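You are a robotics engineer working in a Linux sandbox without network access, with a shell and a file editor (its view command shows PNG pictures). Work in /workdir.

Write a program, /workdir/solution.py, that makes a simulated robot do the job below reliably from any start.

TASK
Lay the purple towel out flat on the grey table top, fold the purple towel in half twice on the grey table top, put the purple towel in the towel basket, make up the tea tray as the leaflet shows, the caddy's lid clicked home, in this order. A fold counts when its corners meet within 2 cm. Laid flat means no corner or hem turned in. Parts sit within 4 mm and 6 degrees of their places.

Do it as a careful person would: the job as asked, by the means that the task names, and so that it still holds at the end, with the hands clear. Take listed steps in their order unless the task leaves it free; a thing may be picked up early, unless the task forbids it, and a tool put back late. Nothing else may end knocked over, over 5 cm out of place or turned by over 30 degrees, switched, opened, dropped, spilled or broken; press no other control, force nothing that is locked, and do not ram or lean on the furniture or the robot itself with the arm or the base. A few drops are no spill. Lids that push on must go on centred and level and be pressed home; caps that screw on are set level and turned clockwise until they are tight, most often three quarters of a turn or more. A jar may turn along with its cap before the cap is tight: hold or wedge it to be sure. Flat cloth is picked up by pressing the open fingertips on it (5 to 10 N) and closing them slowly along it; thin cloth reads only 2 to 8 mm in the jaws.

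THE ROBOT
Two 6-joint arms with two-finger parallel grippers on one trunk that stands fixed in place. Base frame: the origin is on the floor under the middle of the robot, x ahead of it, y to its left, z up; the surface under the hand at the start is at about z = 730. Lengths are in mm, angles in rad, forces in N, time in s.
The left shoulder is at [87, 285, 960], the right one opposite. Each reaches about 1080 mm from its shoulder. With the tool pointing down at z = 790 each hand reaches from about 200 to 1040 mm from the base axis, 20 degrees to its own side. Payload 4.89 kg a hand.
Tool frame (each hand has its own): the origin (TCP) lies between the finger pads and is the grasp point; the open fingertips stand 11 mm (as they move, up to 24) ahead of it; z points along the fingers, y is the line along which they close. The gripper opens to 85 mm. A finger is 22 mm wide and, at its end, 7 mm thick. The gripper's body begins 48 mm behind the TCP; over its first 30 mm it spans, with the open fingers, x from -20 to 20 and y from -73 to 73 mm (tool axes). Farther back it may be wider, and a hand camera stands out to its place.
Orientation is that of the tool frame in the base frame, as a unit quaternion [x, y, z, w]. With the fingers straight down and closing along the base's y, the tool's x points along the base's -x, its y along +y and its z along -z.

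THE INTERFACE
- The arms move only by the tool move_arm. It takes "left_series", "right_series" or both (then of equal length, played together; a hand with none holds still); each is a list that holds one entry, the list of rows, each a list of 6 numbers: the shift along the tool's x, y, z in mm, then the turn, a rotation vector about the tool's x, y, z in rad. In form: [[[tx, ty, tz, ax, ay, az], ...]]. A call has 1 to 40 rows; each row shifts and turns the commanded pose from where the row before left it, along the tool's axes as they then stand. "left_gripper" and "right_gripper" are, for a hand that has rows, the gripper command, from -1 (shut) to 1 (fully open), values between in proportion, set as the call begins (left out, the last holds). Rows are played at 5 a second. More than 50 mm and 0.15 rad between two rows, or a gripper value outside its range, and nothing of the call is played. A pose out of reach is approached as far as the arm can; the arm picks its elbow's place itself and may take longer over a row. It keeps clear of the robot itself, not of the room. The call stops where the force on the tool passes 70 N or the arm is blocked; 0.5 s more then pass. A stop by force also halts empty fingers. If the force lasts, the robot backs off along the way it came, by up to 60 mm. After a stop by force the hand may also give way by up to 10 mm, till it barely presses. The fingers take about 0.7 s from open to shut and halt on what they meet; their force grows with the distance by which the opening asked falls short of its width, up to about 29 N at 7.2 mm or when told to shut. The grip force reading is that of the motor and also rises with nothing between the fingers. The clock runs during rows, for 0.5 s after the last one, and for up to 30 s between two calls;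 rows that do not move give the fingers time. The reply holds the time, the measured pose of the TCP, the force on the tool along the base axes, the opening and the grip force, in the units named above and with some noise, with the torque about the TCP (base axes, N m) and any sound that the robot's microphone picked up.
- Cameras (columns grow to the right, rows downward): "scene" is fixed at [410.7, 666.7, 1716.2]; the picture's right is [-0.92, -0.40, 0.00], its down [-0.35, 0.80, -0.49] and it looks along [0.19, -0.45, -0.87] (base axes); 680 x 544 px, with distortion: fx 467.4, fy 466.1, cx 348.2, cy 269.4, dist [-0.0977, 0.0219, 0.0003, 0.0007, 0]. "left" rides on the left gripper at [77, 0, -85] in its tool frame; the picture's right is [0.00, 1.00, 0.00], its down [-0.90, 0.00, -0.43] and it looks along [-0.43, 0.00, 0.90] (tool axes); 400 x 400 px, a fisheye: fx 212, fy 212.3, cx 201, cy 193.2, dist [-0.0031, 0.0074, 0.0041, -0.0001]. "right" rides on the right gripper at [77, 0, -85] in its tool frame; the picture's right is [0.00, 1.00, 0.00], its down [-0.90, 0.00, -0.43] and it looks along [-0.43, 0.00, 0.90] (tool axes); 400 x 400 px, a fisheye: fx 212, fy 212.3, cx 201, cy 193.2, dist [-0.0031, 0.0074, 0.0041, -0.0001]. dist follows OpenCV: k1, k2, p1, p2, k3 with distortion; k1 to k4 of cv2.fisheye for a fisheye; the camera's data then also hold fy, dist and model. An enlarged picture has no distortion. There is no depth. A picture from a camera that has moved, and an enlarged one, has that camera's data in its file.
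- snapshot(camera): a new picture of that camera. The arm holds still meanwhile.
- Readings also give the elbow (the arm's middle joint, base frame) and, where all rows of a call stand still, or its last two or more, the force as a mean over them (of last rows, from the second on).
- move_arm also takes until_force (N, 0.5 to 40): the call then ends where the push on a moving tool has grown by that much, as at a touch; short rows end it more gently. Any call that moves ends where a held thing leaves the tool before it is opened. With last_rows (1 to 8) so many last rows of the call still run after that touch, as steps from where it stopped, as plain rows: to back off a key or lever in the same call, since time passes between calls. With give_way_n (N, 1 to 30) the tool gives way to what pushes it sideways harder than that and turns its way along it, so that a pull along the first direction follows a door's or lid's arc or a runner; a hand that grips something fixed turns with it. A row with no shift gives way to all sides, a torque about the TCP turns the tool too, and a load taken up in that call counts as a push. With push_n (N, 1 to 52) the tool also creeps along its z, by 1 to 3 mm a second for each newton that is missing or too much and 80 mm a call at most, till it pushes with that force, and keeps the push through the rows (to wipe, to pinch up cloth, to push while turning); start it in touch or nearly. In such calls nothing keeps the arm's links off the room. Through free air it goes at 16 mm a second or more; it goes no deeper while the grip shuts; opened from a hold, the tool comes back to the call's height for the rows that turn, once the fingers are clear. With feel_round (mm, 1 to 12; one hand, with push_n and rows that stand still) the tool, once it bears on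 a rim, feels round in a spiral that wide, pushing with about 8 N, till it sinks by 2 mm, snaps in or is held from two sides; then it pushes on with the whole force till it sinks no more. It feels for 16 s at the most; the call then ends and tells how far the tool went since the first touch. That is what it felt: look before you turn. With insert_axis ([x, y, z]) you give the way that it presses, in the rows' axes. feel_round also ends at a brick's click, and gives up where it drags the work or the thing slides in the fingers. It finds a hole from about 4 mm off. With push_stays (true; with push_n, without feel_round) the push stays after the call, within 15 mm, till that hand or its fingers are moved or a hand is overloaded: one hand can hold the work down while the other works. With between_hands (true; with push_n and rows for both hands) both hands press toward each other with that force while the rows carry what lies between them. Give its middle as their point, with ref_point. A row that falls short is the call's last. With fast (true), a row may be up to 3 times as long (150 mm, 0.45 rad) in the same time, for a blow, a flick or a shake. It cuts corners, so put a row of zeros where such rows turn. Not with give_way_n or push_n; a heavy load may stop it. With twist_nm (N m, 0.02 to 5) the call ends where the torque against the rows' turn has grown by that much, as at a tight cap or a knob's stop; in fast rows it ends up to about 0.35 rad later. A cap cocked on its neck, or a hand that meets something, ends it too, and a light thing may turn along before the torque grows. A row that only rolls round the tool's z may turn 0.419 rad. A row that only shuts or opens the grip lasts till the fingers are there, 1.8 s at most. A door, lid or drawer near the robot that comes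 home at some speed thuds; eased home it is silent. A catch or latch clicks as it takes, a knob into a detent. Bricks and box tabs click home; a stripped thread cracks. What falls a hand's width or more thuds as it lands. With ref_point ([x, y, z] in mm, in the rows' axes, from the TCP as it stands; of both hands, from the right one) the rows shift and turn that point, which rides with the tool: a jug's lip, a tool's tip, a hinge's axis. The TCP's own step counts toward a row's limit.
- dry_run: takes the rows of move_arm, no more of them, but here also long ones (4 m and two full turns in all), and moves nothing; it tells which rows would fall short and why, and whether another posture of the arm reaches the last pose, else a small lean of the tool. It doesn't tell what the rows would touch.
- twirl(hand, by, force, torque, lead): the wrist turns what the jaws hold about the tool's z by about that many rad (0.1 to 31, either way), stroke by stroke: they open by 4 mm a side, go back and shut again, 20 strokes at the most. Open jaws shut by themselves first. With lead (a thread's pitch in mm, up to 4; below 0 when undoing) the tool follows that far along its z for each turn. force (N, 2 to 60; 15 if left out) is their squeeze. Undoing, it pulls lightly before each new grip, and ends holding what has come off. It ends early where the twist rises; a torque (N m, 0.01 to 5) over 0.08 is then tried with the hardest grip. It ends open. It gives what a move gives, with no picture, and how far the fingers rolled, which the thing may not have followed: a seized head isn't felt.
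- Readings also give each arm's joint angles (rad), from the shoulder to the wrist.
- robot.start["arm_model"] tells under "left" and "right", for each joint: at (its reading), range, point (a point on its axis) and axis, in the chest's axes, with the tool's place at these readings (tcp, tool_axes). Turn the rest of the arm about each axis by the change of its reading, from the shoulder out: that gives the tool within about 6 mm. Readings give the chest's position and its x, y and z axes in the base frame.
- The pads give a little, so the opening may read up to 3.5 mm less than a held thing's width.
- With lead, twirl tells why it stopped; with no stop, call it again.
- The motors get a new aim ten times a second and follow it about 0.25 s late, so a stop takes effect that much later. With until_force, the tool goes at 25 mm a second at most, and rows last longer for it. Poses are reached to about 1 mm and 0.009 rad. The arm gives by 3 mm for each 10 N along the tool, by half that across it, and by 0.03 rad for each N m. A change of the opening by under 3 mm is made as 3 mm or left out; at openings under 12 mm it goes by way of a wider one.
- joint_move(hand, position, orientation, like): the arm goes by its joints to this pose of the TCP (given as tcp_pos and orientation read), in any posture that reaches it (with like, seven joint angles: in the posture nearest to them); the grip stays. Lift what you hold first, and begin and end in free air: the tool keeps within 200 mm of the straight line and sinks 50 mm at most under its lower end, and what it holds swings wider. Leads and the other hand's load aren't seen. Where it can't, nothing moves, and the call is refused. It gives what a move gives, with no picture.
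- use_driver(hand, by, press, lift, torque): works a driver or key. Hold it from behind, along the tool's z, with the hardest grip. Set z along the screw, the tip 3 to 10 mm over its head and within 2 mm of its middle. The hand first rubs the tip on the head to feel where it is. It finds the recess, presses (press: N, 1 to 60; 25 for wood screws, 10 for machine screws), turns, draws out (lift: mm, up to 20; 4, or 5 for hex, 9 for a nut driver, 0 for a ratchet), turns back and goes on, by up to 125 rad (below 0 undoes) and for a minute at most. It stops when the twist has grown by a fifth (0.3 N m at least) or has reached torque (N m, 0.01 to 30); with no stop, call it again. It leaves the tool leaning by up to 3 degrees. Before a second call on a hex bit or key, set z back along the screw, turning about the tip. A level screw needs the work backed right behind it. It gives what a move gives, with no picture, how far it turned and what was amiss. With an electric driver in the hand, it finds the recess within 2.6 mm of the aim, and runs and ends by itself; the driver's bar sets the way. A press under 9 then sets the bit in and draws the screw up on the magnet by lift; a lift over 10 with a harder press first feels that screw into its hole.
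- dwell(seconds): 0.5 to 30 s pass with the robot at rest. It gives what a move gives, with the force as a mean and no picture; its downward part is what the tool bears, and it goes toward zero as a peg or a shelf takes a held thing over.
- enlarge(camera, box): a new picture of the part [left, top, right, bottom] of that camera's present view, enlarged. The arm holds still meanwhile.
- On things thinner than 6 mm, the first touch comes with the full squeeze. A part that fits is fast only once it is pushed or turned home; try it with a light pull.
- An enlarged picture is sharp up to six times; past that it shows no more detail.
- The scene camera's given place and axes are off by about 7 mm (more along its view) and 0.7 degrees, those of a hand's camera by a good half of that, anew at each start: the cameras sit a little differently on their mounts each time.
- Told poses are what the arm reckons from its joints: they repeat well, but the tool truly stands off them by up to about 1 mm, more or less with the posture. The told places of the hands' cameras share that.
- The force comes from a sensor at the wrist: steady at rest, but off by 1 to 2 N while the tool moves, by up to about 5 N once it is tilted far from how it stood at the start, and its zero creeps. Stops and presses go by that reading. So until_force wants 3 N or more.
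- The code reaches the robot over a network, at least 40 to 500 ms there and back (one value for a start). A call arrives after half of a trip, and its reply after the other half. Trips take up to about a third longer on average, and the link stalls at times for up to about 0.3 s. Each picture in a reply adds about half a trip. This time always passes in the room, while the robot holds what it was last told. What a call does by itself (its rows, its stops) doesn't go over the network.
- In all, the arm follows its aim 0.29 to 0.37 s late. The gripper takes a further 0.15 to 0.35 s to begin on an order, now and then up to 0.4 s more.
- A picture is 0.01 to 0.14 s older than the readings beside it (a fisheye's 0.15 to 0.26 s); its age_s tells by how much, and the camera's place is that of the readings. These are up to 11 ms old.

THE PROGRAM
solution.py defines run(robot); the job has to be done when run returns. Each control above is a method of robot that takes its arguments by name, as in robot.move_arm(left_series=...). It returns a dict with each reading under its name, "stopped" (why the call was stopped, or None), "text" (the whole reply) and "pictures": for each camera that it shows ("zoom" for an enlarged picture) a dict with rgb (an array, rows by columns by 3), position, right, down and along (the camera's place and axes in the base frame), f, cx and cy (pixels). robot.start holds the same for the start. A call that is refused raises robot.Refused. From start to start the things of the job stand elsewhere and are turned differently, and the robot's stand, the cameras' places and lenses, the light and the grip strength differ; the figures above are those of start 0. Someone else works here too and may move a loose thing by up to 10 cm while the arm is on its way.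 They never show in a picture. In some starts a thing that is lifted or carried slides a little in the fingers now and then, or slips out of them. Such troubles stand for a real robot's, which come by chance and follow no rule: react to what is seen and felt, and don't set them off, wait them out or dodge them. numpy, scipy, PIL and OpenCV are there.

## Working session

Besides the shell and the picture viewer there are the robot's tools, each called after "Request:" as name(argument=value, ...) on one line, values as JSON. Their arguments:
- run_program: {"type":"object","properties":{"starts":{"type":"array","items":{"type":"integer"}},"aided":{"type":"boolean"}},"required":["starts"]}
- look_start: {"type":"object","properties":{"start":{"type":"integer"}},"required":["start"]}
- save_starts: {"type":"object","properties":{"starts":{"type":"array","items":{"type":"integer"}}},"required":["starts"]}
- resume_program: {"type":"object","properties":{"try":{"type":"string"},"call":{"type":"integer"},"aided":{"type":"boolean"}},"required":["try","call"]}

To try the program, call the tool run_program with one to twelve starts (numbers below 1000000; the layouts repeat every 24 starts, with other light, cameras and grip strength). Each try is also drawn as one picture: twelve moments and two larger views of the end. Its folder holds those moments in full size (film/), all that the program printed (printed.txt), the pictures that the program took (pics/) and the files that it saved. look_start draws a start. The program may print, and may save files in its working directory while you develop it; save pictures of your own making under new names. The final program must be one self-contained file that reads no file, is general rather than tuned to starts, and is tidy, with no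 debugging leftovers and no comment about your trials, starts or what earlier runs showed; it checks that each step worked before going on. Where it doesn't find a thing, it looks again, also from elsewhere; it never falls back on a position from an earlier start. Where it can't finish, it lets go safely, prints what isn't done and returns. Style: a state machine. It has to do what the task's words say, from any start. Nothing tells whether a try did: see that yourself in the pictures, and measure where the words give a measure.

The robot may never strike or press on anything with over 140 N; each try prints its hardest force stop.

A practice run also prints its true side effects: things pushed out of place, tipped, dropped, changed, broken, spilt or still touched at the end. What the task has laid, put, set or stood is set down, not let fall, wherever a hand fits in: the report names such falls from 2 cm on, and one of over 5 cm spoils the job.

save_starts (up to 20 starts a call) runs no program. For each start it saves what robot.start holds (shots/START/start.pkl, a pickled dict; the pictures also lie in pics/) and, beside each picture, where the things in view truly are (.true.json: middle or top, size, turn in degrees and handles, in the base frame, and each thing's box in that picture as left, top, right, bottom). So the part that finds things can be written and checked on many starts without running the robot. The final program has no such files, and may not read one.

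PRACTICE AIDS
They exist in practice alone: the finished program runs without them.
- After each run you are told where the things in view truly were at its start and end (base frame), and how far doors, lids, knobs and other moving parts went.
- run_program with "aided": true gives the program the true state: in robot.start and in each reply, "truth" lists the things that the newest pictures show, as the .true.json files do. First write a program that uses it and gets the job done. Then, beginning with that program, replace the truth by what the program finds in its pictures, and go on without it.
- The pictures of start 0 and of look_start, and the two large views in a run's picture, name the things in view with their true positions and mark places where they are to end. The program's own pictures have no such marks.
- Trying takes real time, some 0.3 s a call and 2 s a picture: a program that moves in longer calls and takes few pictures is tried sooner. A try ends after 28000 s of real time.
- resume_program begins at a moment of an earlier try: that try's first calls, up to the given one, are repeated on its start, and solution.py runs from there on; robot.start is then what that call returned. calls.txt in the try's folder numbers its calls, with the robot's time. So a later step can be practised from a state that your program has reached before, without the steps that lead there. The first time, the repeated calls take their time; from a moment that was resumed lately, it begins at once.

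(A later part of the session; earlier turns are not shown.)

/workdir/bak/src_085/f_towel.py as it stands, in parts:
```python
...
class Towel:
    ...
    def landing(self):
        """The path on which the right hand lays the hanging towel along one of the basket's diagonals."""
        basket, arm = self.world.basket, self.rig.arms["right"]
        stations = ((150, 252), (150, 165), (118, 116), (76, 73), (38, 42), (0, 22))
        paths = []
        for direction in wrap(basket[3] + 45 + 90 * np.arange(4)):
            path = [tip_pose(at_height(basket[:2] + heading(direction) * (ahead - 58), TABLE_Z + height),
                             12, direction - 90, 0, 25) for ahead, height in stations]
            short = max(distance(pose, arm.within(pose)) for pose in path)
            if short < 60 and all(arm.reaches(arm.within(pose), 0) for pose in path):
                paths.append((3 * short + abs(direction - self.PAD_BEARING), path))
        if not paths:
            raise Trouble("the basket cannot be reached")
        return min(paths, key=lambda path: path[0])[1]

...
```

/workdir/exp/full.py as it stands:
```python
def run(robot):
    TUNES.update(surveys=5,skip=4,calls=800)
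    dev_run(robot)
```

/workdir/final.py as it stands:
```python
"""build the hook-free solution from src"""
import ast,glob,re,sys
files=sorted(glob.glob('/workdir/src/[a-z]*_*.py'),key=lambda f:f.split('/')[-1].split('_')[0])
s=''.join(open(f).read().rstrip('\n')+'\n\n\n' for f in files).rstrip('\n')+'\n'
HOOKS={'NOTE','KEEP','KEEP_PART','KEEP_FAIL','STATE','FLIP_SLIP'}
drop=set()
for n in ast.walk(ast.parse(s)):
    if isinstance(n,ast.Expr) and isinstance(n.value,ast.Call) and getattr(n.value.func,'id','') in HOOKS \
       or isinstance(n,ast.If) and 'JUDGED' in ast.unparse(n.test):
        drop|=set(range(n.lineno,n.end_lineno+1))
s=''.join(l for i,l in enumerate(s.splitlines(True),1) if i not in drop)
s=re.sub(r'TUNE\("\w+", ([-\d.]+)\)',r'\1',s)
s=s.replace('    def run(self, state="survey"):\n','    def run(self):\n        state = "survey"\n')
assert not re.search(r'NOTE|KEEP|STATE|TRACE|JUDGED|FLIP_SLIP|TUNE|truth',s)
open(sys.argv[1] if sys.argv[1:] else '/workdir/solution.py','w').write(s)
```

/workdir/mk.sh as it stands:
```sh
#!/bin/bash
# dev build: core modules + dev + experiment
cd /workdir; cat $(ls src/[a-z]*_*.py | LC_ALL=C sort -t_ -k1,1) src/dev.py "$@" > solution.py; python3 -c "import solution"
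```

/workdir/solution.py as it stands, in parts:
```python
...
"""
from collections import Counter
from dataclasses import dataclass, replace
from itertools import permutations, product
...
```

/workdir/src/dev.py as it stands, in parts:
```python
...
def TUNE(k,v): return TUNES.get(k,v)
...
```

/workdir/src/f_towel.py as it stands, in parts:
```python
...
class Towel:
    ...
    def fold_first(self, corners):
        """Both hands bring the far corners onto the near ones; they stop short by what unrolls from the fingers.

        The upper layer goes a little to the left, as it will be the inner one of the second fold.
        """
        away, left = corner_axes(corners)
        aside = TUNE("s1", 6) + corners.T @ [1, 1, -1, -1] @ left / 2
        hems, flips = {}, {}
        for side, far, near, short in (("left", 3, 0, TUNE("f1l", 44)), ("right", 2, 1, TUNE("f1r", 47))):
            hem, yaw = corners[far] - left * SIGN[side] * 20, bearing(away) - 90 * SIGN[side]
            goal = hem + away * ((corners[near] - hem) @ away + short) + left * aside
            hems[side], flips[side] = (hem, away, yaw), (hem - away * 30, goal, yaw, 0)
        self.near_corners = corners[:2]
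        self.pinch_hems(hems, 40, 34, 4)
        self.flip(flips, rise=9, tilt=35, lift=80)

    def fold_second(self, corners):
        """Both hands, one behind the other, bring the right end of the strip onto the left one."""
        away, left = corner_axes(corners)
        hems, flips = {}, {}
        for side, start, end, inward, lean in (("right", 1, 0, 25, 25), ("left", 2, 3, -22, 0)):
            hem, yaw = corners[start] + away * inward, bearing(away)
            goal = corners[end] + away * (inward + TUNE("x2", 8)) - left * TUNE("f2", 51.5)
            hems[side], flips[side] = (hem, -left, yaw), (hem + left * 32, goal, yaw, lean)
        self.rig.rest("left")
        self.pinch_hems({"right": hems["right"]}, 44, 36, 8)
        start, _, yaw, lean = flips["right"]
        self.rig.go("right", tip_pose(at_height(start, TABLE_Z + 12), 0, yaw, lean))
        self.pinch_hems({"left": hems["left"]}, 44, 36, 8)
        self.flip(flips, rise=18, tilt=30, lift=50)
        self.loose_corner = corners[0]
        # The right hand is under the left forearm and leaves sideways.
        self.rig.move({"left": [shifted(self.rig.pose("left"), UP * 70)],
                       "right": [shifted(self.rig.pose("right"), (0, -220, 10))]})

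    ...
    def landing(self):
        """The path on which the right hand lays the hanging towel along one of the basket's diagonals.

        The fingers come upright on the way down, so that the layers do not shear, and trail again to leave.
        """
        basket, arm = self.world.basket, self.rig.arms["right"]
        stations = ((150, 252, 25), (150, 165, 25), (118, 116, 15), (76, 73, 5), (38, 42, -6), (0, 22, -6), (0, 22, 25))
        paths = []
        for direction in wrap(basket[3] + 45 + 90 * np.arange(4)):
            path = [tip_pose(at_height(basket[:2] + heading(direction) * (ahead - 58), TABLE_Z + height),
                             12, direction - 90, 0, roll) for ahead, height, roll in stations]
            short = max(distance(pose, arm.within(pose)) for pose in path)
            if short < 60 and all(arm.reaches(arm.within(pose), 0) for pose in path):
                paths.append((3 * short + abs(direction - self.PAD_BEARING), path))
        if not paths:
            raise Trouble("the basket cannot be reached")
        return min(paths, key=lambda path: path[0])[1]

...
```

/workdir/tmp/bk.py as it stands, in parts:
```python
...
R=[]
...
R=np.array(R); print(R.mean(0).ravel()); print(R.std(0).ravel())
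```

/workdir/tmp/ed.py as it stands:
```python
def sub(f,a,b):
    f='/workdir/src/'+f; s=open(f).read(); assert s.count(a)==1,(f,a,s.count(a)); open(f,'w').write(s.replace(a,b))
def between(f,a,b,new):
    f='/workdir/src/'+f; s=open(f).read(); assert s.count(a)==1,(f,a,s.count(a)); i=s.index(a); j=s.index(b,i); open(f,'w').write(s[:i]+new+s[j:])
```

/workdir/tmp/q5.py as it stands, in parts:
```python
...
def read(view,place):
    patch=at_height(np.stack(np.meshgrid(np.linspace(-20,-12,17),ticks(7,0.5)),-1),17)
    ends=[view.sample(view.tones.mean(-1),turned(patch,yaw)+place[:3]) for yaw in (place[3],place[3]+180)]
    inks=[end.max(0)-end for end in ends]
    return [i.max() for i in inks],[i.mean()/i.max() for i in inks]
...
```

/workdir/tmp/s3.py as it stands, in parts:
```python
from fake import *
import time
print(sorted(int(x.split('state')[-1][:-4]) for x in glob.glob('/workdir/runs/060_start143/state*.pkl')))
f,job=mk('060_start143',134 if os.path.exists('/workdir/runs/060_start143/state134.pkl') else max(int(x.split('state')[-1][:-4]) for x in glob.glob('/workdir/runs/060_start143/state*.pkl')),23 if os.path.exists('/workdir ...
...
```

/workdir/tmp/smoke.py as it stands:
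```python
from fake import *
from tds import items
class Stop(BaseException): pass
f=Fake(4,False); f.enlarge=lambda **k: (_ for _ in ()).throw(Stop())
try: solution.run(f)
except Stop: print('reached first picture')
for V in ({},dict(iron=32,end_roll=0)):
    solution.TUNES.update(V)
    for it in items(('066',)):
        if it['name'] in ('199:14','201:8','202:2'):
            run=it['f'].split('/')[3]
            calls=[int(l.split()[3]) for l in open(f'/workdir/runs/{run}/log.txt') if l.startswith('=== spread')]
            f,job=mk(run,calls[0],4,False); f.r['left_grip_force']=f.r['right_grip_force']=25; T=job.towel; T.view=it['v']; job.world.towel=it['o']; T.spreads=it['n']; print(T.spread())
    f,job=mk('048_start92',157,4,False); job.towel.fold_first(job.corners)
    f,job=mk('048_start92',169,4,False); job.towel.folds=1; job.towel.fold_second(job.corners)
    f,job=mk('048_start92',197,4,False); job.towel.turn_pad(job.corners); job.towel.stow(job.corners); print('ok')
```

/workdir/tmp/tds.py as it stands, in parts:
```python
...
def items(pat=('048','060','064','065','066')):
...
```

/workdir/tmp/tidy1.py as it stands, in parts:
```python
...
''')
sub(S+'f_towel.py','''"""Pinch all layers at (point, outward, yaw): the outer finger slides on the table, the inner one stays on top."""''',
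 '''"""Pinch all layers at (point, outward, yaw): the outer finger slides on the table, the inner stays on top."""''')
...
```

View /workdir/tmp/ts091a.png

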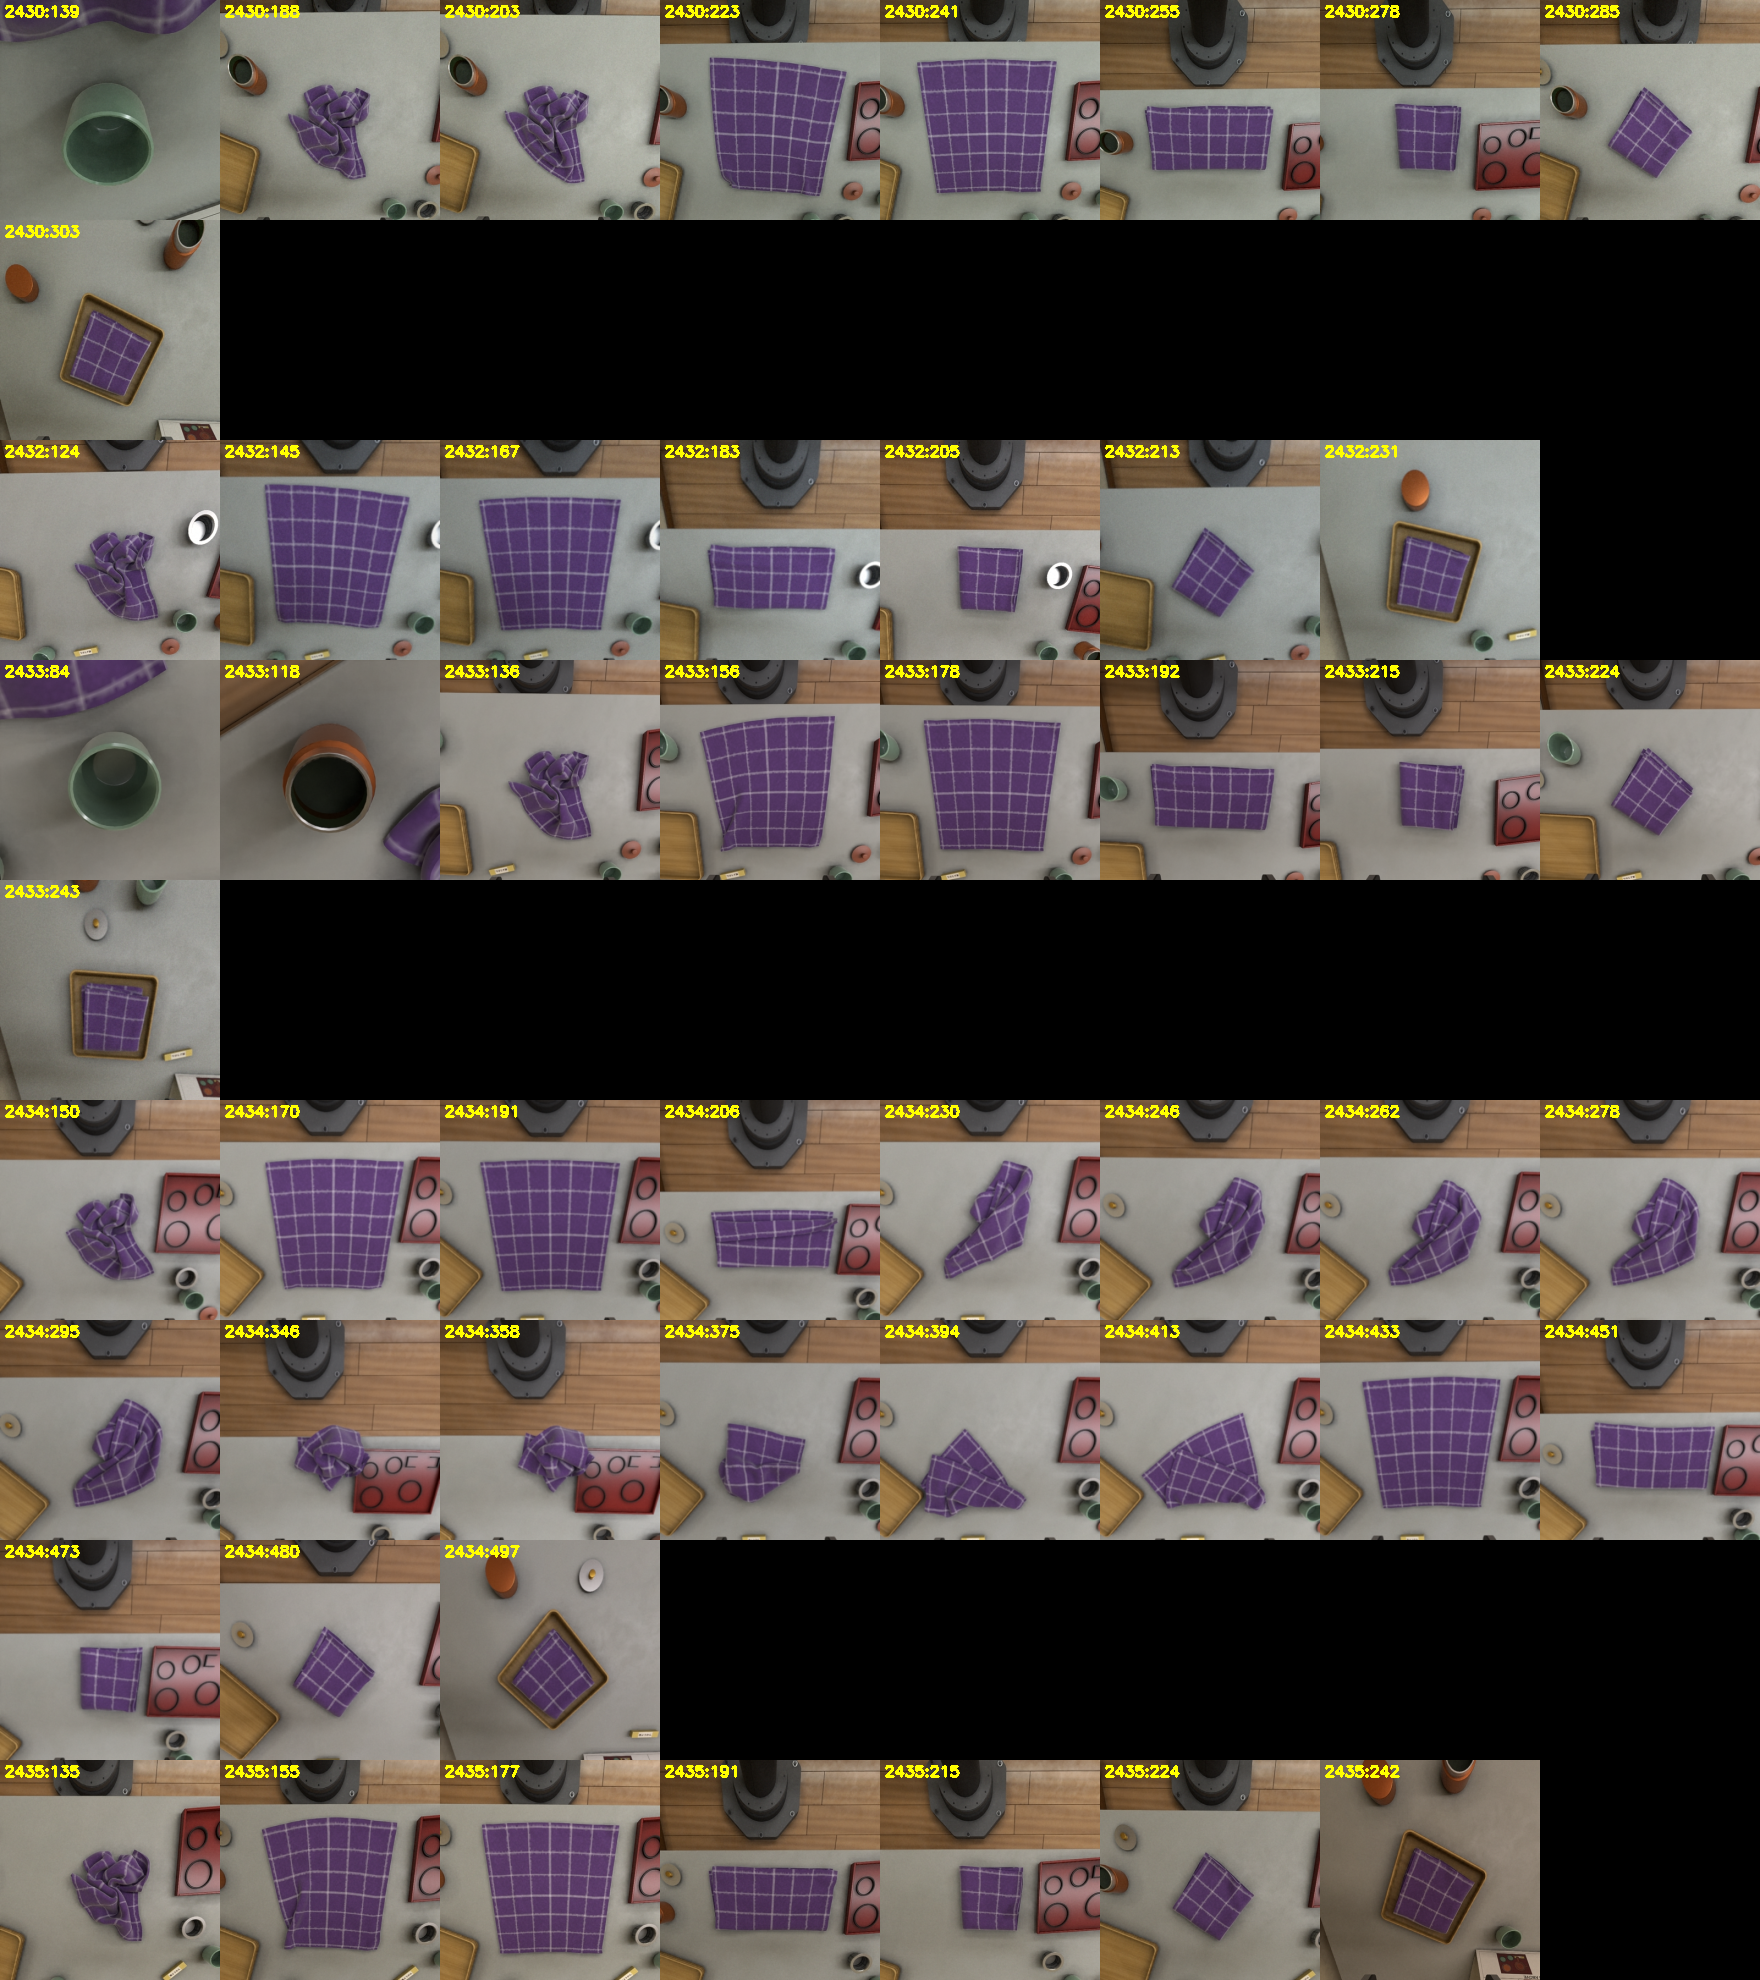

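```bash
cd /workdir/tmp; cat > dec.py <<'E'
import numpy as np
np.set_printoptions(precision=1,suppress=True,linewidth=160)
def turned(p,a): c,s=np.cos(np.radians(a)),np.sin(np.radians(a)); return np.array(p,float)@np.array([[c,s],[-s,c]])
D={2424:([745,-139],[[665,-72,739],[659,-77,747],[654,-83,756],[663,-81,737]]),
2425:([765,-465],[[684,-539,737],[683,-531,746],[687,-527,760],[697,-543,737]]),
2426:([714,-444],[[632,-393,737],[634,-380,737],[632,-378,744],[623,-389,758]]),
2427:([807,-268],[[710,-321,737],[712,-315,749],[718,-320,757],[724,-326,737]]),
2428:([886,-329],[[802,-392,738],[800,-393,745],[801,-391,759],[814,-398,737]]),
2429:([636,-171],[[538,-122,737],[535,-130,744],[539,-139,757],[550,-129,737]]),
2430:([764,-385],[[661,-419,737],[660,-419,743],[665,-421,758],[682,-421,737]]),
2431:([903,-439],[[814,-493,739],[817,-500,746],[821,-504,758],[824,-500,737]]),
2432:([810,-384],[[720,-444,737],[716,-437,743],[721,-435,758],[735,-446,737]]),
2433:([818,-243],[[737,-318,737],[731,-303,746],[745,-307,763],[748,-314,737]]),
2434:([829,-321],[[728,-316,759],[718,-322,743],[718,-319,737],[741,-318,737]]),
2435:([851,-291],[[750,-328,737],[749,-325,743],[751,-320,758],[765,-334,737]])}
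T=np.array([[1,-1],[1,1]])/2**.5
B=[]
for s,(m,k) in D.items():
    k=np.array(k,float)
    d=k[:,2].argmax(); nb=[(d+1)%4,(d+3)%4]; c=max(nb,key=lambda i:k[i,2]); a=min(nb,key=lambda i:k[i,2]); b=(d+2)%4
    k=k[[b,c,d,a]]
    u=np.array(m)-k[:,:2].mean(0); ang=np.degrees(np.arctan2(u[1],u[0]))
    r=turned(k[:,:2]-k[3,:2],-ang)@T; B.append(r); print(s,r[:3].ravel(),k[:,2]-730)
B=np.array(B); print('091 mean',B.mean(0)[:3].ravel(),'sd',B.std(0)[:3].ravel())
import io,contextlib
with contextlib.redirect_stdout(io.StringIO()): from bk import R
B5=(R-R[:,3:4])@T; print('085 mean',B5.mean(0)[:3].ravel(),'sd',B5.std(0)[:3].ravel()); print(B5[:,:3].reshape(-1,6))
sp=lambda K: np.linalg.norm(K[:,:,None]-K[:,None],axis=-1).max((1,2))
import itertools
for name,X in (('091',B),('085',B5)):
    res=[]
    for f1,f2,x,s in itertools.product((0,2,4,6),(0,2,4,6),(-3,0,3),(-4,-2,0,2)):
        d=np.array([[f1,s],[f1+x,-f2-s],[x,-f2],[0,0]])*[.75,.8]
        v=sp(X+d); res.append((round(float(np.sqrt((v**4).mean())**.5),1),round(v.max(),1),f1,f2,x,s))
    print(name,sorted(res)[:6], 'now',[r for r in res if r[2:]==(0,0,0,0)])
E
python3 dec.py; cat bk.py | head -30
```

```text
2424 [ 3.4  8.6 -3.3  4.6 -9.2 -0.5] [ 9. 17. 26.  7.]
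2425 [ 3.4 13.2 11.3 14.6 15.5 10.8] [ 7. 16. 30.  7.]
2426 [ 4.2 12.5  2.6 14.8 -8.2  5.5] [ 7. 14. 28.  7.]
2427 [ 1.2 14.8  7.5 14.4  4.2  7.3] [ 7. 19. 27.  7.]
2428 [ 4.6 12.6  3.3 14.5  5.4 13.7] [ 8. 15. 29.  7.]
2429 [ -8.5  11.  -14.3   4.6 -13.9  -5.2] [ 7. 14. 27.  7.]
2430 [-7.1 19.9 -7.5 20.8 -7.2 15.4] [ 7. 13. 28.  7.]
2431 [ 5.3 11.  -1.1  6.9 -4.4  2.3] [ 9. 16. 28.  7.]
2432 [-1.2 15.1  4.9 20.5  7.8 16. ] [ 7. 13. 28.  7.]
2433 [-4.8 10.7  9.8 17.7  6.8  3.5] [ 7. 16. 33.  7.]
2434 [-17.3  15.2 -19.4  13.   -8.   10.4] [ 7. 13. 29.  7.]
2435 [-0.8 16.1  1.5 18.3  6.8 18.6] [ 7. 13. 28.  7.]
091 mean [-1.5 13.4 -0.4 13.7 -0.4  8.1] sd [6.5 2.9 9.  5.4 8.8 7. ]
085 mean [-4.8 11.  -4.6 13.3 -2.3  7.2] sd [8.1 2.2 6.5 3.1 4.9 6.1]
[[  4.3  11.8   3.9  14.7  -4.7   4.4]
 [-15.2   7.7 -12.7  12.5  -6.6   3.8]
 [  2.5  13.4  -1.5  12.9   1.6  12.3]
 [-11.5  10.4 -10.7  13.5   8.4  12.4]
 [-10.6   8.3  -7.7  10.5  -9.6  -5.7]
 [  8.8   9.6   4.9   7.8  -8.5  -0.1]
 [ -0.2  12.4  -2.9  14.    0.3  14.3]
 [ -0.1  12.1   0.3  15.2  -4.2   5.2]
 [  0.3  14.   -3.8  12.1  -3.8  10.1]
 [-10.5  11.1  -7.2  19.5   1.2  16.2]
 [-17.8   7.6 -17.7   9.6  -3.8   5.1]
 [ -7.4  14.    0.1  17.1   2.1   8.8]]
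091 [(17.6, np.float64(22.0), 0, 6, 0, -2), (17.8, np.float64(22.0), 0, 6, 3, -2), (17.9, np.float64(20.8), 2, 6, 0, -2), (17.9, np.float64(22.5), 0, 4, 0, -2), (18.0, np.float64(21.0), 0, 6, 3, -4), (18.0, np.float64(22.5), 0, 6, 0, -4)] now [(18.9, np.float64(23.3), 0, 0, 0, 0)]
085 [(16.5, np.float64(21.0), 2, 6, 3, -2), (16.6, np.float64(22.2), 4, 4, 3, 0), (16.6, np.float64(22.2), 4, 6, 3, -2), (16.6, np.float64(22.8), 2, 6, 0, -2), (16.7, np.float64(20.7), 2, 4, 3, -2), (16.7, np.float64(21.0), 2, 4, 3, 0)] now [(17.6, np.float64(20.8), 0, 0, 0, 0)]
import numpy as np
np.set_printoptions(precision=1,suppress=True,linewidth=160)
D={2412:((784,-386),(779,-388,-93),[[697,-444,737],[694,-444,747],[703,-454,757],[708,-450,737]]),
2413:((759,-274),(757,-280,-173),[[693,-362,737],[688,-360,746],[696,-353,762],[699,-346,737]]),
2414:((737,-280),(732,-281,-94),[[651,-343,737],[651,-347,744],[652,-344,757],[664,-347,737]]),
2415:((740,-366),(734,-364,-86),[[662,-443,737],[659,-442,750],[661,-423,759],[673,-432,737]]),
2416:((833,-260),(832,-266,176),[[749,-332,737],[747,-329,750],[763,-332,760],[758,-322,737]]),
2417:((759,-318),(756,-315,-68),[[670,-266,738],[667,-269,751],[657,-281,757],[665,-278,737]]),
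2418:((806,-332),(807,-325,110),[[718,-275,737],[715,-274,744],[718,-273,758],[721,-287,737]]),
2419:((809,-303),(807,-300,-64),[[711,-262,737],[710,-259,745],[710,-270,761],[716,-273,737]]),
2420:((757,-297),(754,-297,-87),[[679,-371,737],[681,-375,744],[683,-375,756],[693,-371,737]]),
2421:((834,-367),(829,-357,19),[[738,-317,737],[739,-308,743],[748,-309,758],[751,-325,737]]),
2422:((868,-247),(864,-251,-84),[[795,-331,737],[793,-331,749],[797,-317,760],[802,-313,737]]),
2423:((855,-185),(855,-184,98),[[788,-273,737],[784,-266,745],[792,-263,761],[801,-264,737]])}
R=[]
for n,(m,b,k) in D.items():
    k=np.array(k,float); u=np.array(m)-k[:,:2].mean(0); L=np.linalg.norm(u); u/=L; v=np.array([-u[1],u[0]])
    q=(k[:,:2]-m)@np.array([u,v]).T; q-=q.mean(0); R.append(q)
    print(n,'%.0f %4.0f'%(L,np.degrees(np.arctan2(u[1],u[0]))),q.ravel(),k[:,2])
R=np.array(R); print(R.mean(0).ravel()); print(R.std(0).ravel())
```

```bash
cd /workdir/tmp; cat > opt2.py <<'E'
import numpy as np,io,contextlib,itertools
with contextlib.redirect_stdout(io.StringIO()): from dec import B,B5,sp
rng=np.random.default_rng(0); N=30000
# first fold as in 091, second fold and stow as in 085
n=lambda m,s: rng.normal(m,s,N)
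Dx,Dy=n(-2.3,4.9),n(7.2,6.1)
G=np.zeros((N,4,2)); G[:,0,0]=n(-3,6.3); G[:,0,1]=n(10.2,2.4); G[:,2,0]=Dx; G[:,2,1]=Dy
G[:,1,0]=Dx*.6+n(-1.4+.4,5.2); G[:,1,1]=14.1+.38*(Dy-7.2)+n(0,2.2)
S=np.array([[-4.7,7.4],[-3.5,9.6],[-7.7,10.8],[0,0]])
K=(G-S)/[.78,.83]; K=K.mean(0)+(K-K.mean(0))*.93
res=[]
for l,r,x,y,s in itertools.product((0,2),(0,2),(-2,0,2),(0,-1.5,-3,-4.5),(-2,0)):
    d=np.array([[l,s],[x+r,y-s],[x,y],[0,0]]); b=sp(G+d*[.75,.8])>20; t=sp(K+d)>20
    res.append((round((b|t).mean(),3),round(b.mean(),3),round(t.mean(),3),l,r,x,y,s))
for r in sorted(res)[:10]: print([float(v) for v in r])
print([[float(v) for v in r] for r in res if r[3:]==(0,0,0,0,0)])
E
timeout 60 python3 opt2.py
```

```text
[0.286, 0.124, 0.243, 2.0, 2.0, -2.0, -1.5, 0.0]
[0.289, 0.127, 0.243, 0.0, 2.0, -2.0, -1.5, 0.0]
[0.294, 0.113, 0.259, 2.0, 2.0, 0.0, -1.5, 0.0]
[0.295, 0.157, 0.22, 2.0, 2.0, -2.0, 0.0, 0.0]
[0.298, 0.144, 0.235, 2.0, 2.0, 0.0, 0.0, 0.0]
[0.298, 0.16, 0.219, 0.0, 2.0, -2.0, 0.0, 0.0]
[0.301, 0.11, 0.277, 2.0, 2.0, -2.0, -3.0, 0.0]
[0.305, 0.111, 0.278, 0.0, 2.0, -2.0, -3.0, 0.0]
[0.306, 0.119, 0.269, 0.0, 2.0, 0.0, -1.5, 0.0]
[0.308, 0.131, 0.264, 2.0, 2.0, -2.0, -3.0, -2.0]
[[0.328, 0.156, 0.257, 0.0, 0.0, 0.0, 0.0, 0.0]]
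```

```bash
cd /workdir/tmp; python3 - <<'E'
from ed import *
f='f_towel.py'
sub(f,'''        """The path on which the right hand lays the hanging towel along one of the basket's diagonals.

        The fingers come upright on the way down, so that the layers do not shear, and trail again to leave.
        """
        basket, arm = self.world.basket, self.rig.arms["right"]
        stations = ((150, 252, 25), (150, 165, 25), (118, 116, 15), (76, 73, 5), (38, 42, -6), (0, 22, -6), (0, 22, 25))
''','''        """The path on which the right hand lays the hanging towel along one of the basket's diagonals."""
        basket, arm = self.world.basket, self.rig.arms["right"]
        stations = ((150, 252), (150, 165), (118, 116), (76, 73), (38, 42), (0, 22))
''')
sub(f,'''12, direction - 90, 0, roll) for ahead, height, roll in stations]''','''12, direction - 90, 0, 25) for ahead, height in stations]''')
sub(f,'TUNE("f1r", 47)','TUNE("f1r", 48)')
sub(f,'TUNE("f2", 51.5)','TUNE("f2", 53)')
E
cd ..; ./mk.sh exp/full.py; (cd tmp; timeout 100 python3 smoke.py 2>&1 | tail -2); python3 final.py bak/solution_092.py; cp -r src bak/src_092
python3 - <<'E'
s=open('/workdir/bak/solution_092.py').read()
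a='''        state = "survey"
        while state:
'''
assert s.count(a)==1
s=s.replace(a,'''        state, began = "survey", time.time()
        while state:
            if time.time() - began > 44 * 60:
                print(f"Giving up: out of time at '{state}'.")
                break
''')
i=s.index('\nfrom collections'); s=s[:i]+'\nimport time'+s[i:]
open('/workdir/solution.py','w').write(s)
E
python3 -c "import solution"; diff bak/solution_092.py solution.py; grep -h "^real\|real " runs/072_start*/log.txt | grep "^real" | head -12
```

```text
  * tightened [(5, 0.0)]
ok
6a7
> import time
2161c2162
<         state = "survey"
---
>         state, began = "survey", time.time()
2162a2164,2166
>             if time.time() - began > 44 * 60:
>                 print(f"Giving up: out of time at '{state}'.")
>                 break
real 957.3945481777191
real 944.0317854881287
real 962.2954642772675
real 1064.0245423316956
real 887.9678766727448
real 1073.586271762848
real 974.1311688423157
real 1060.0004615783691
real 881.8699333667755
real 1175.4231581687927
real 1006.6808099746704
real 1022.6878480911255
```

```bash
cd /workdir; sed -i 's/began > 44 \* 60/began > 43 * 60/' solution.py; python3 -c "import solution"
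```

```text
(no output)
```

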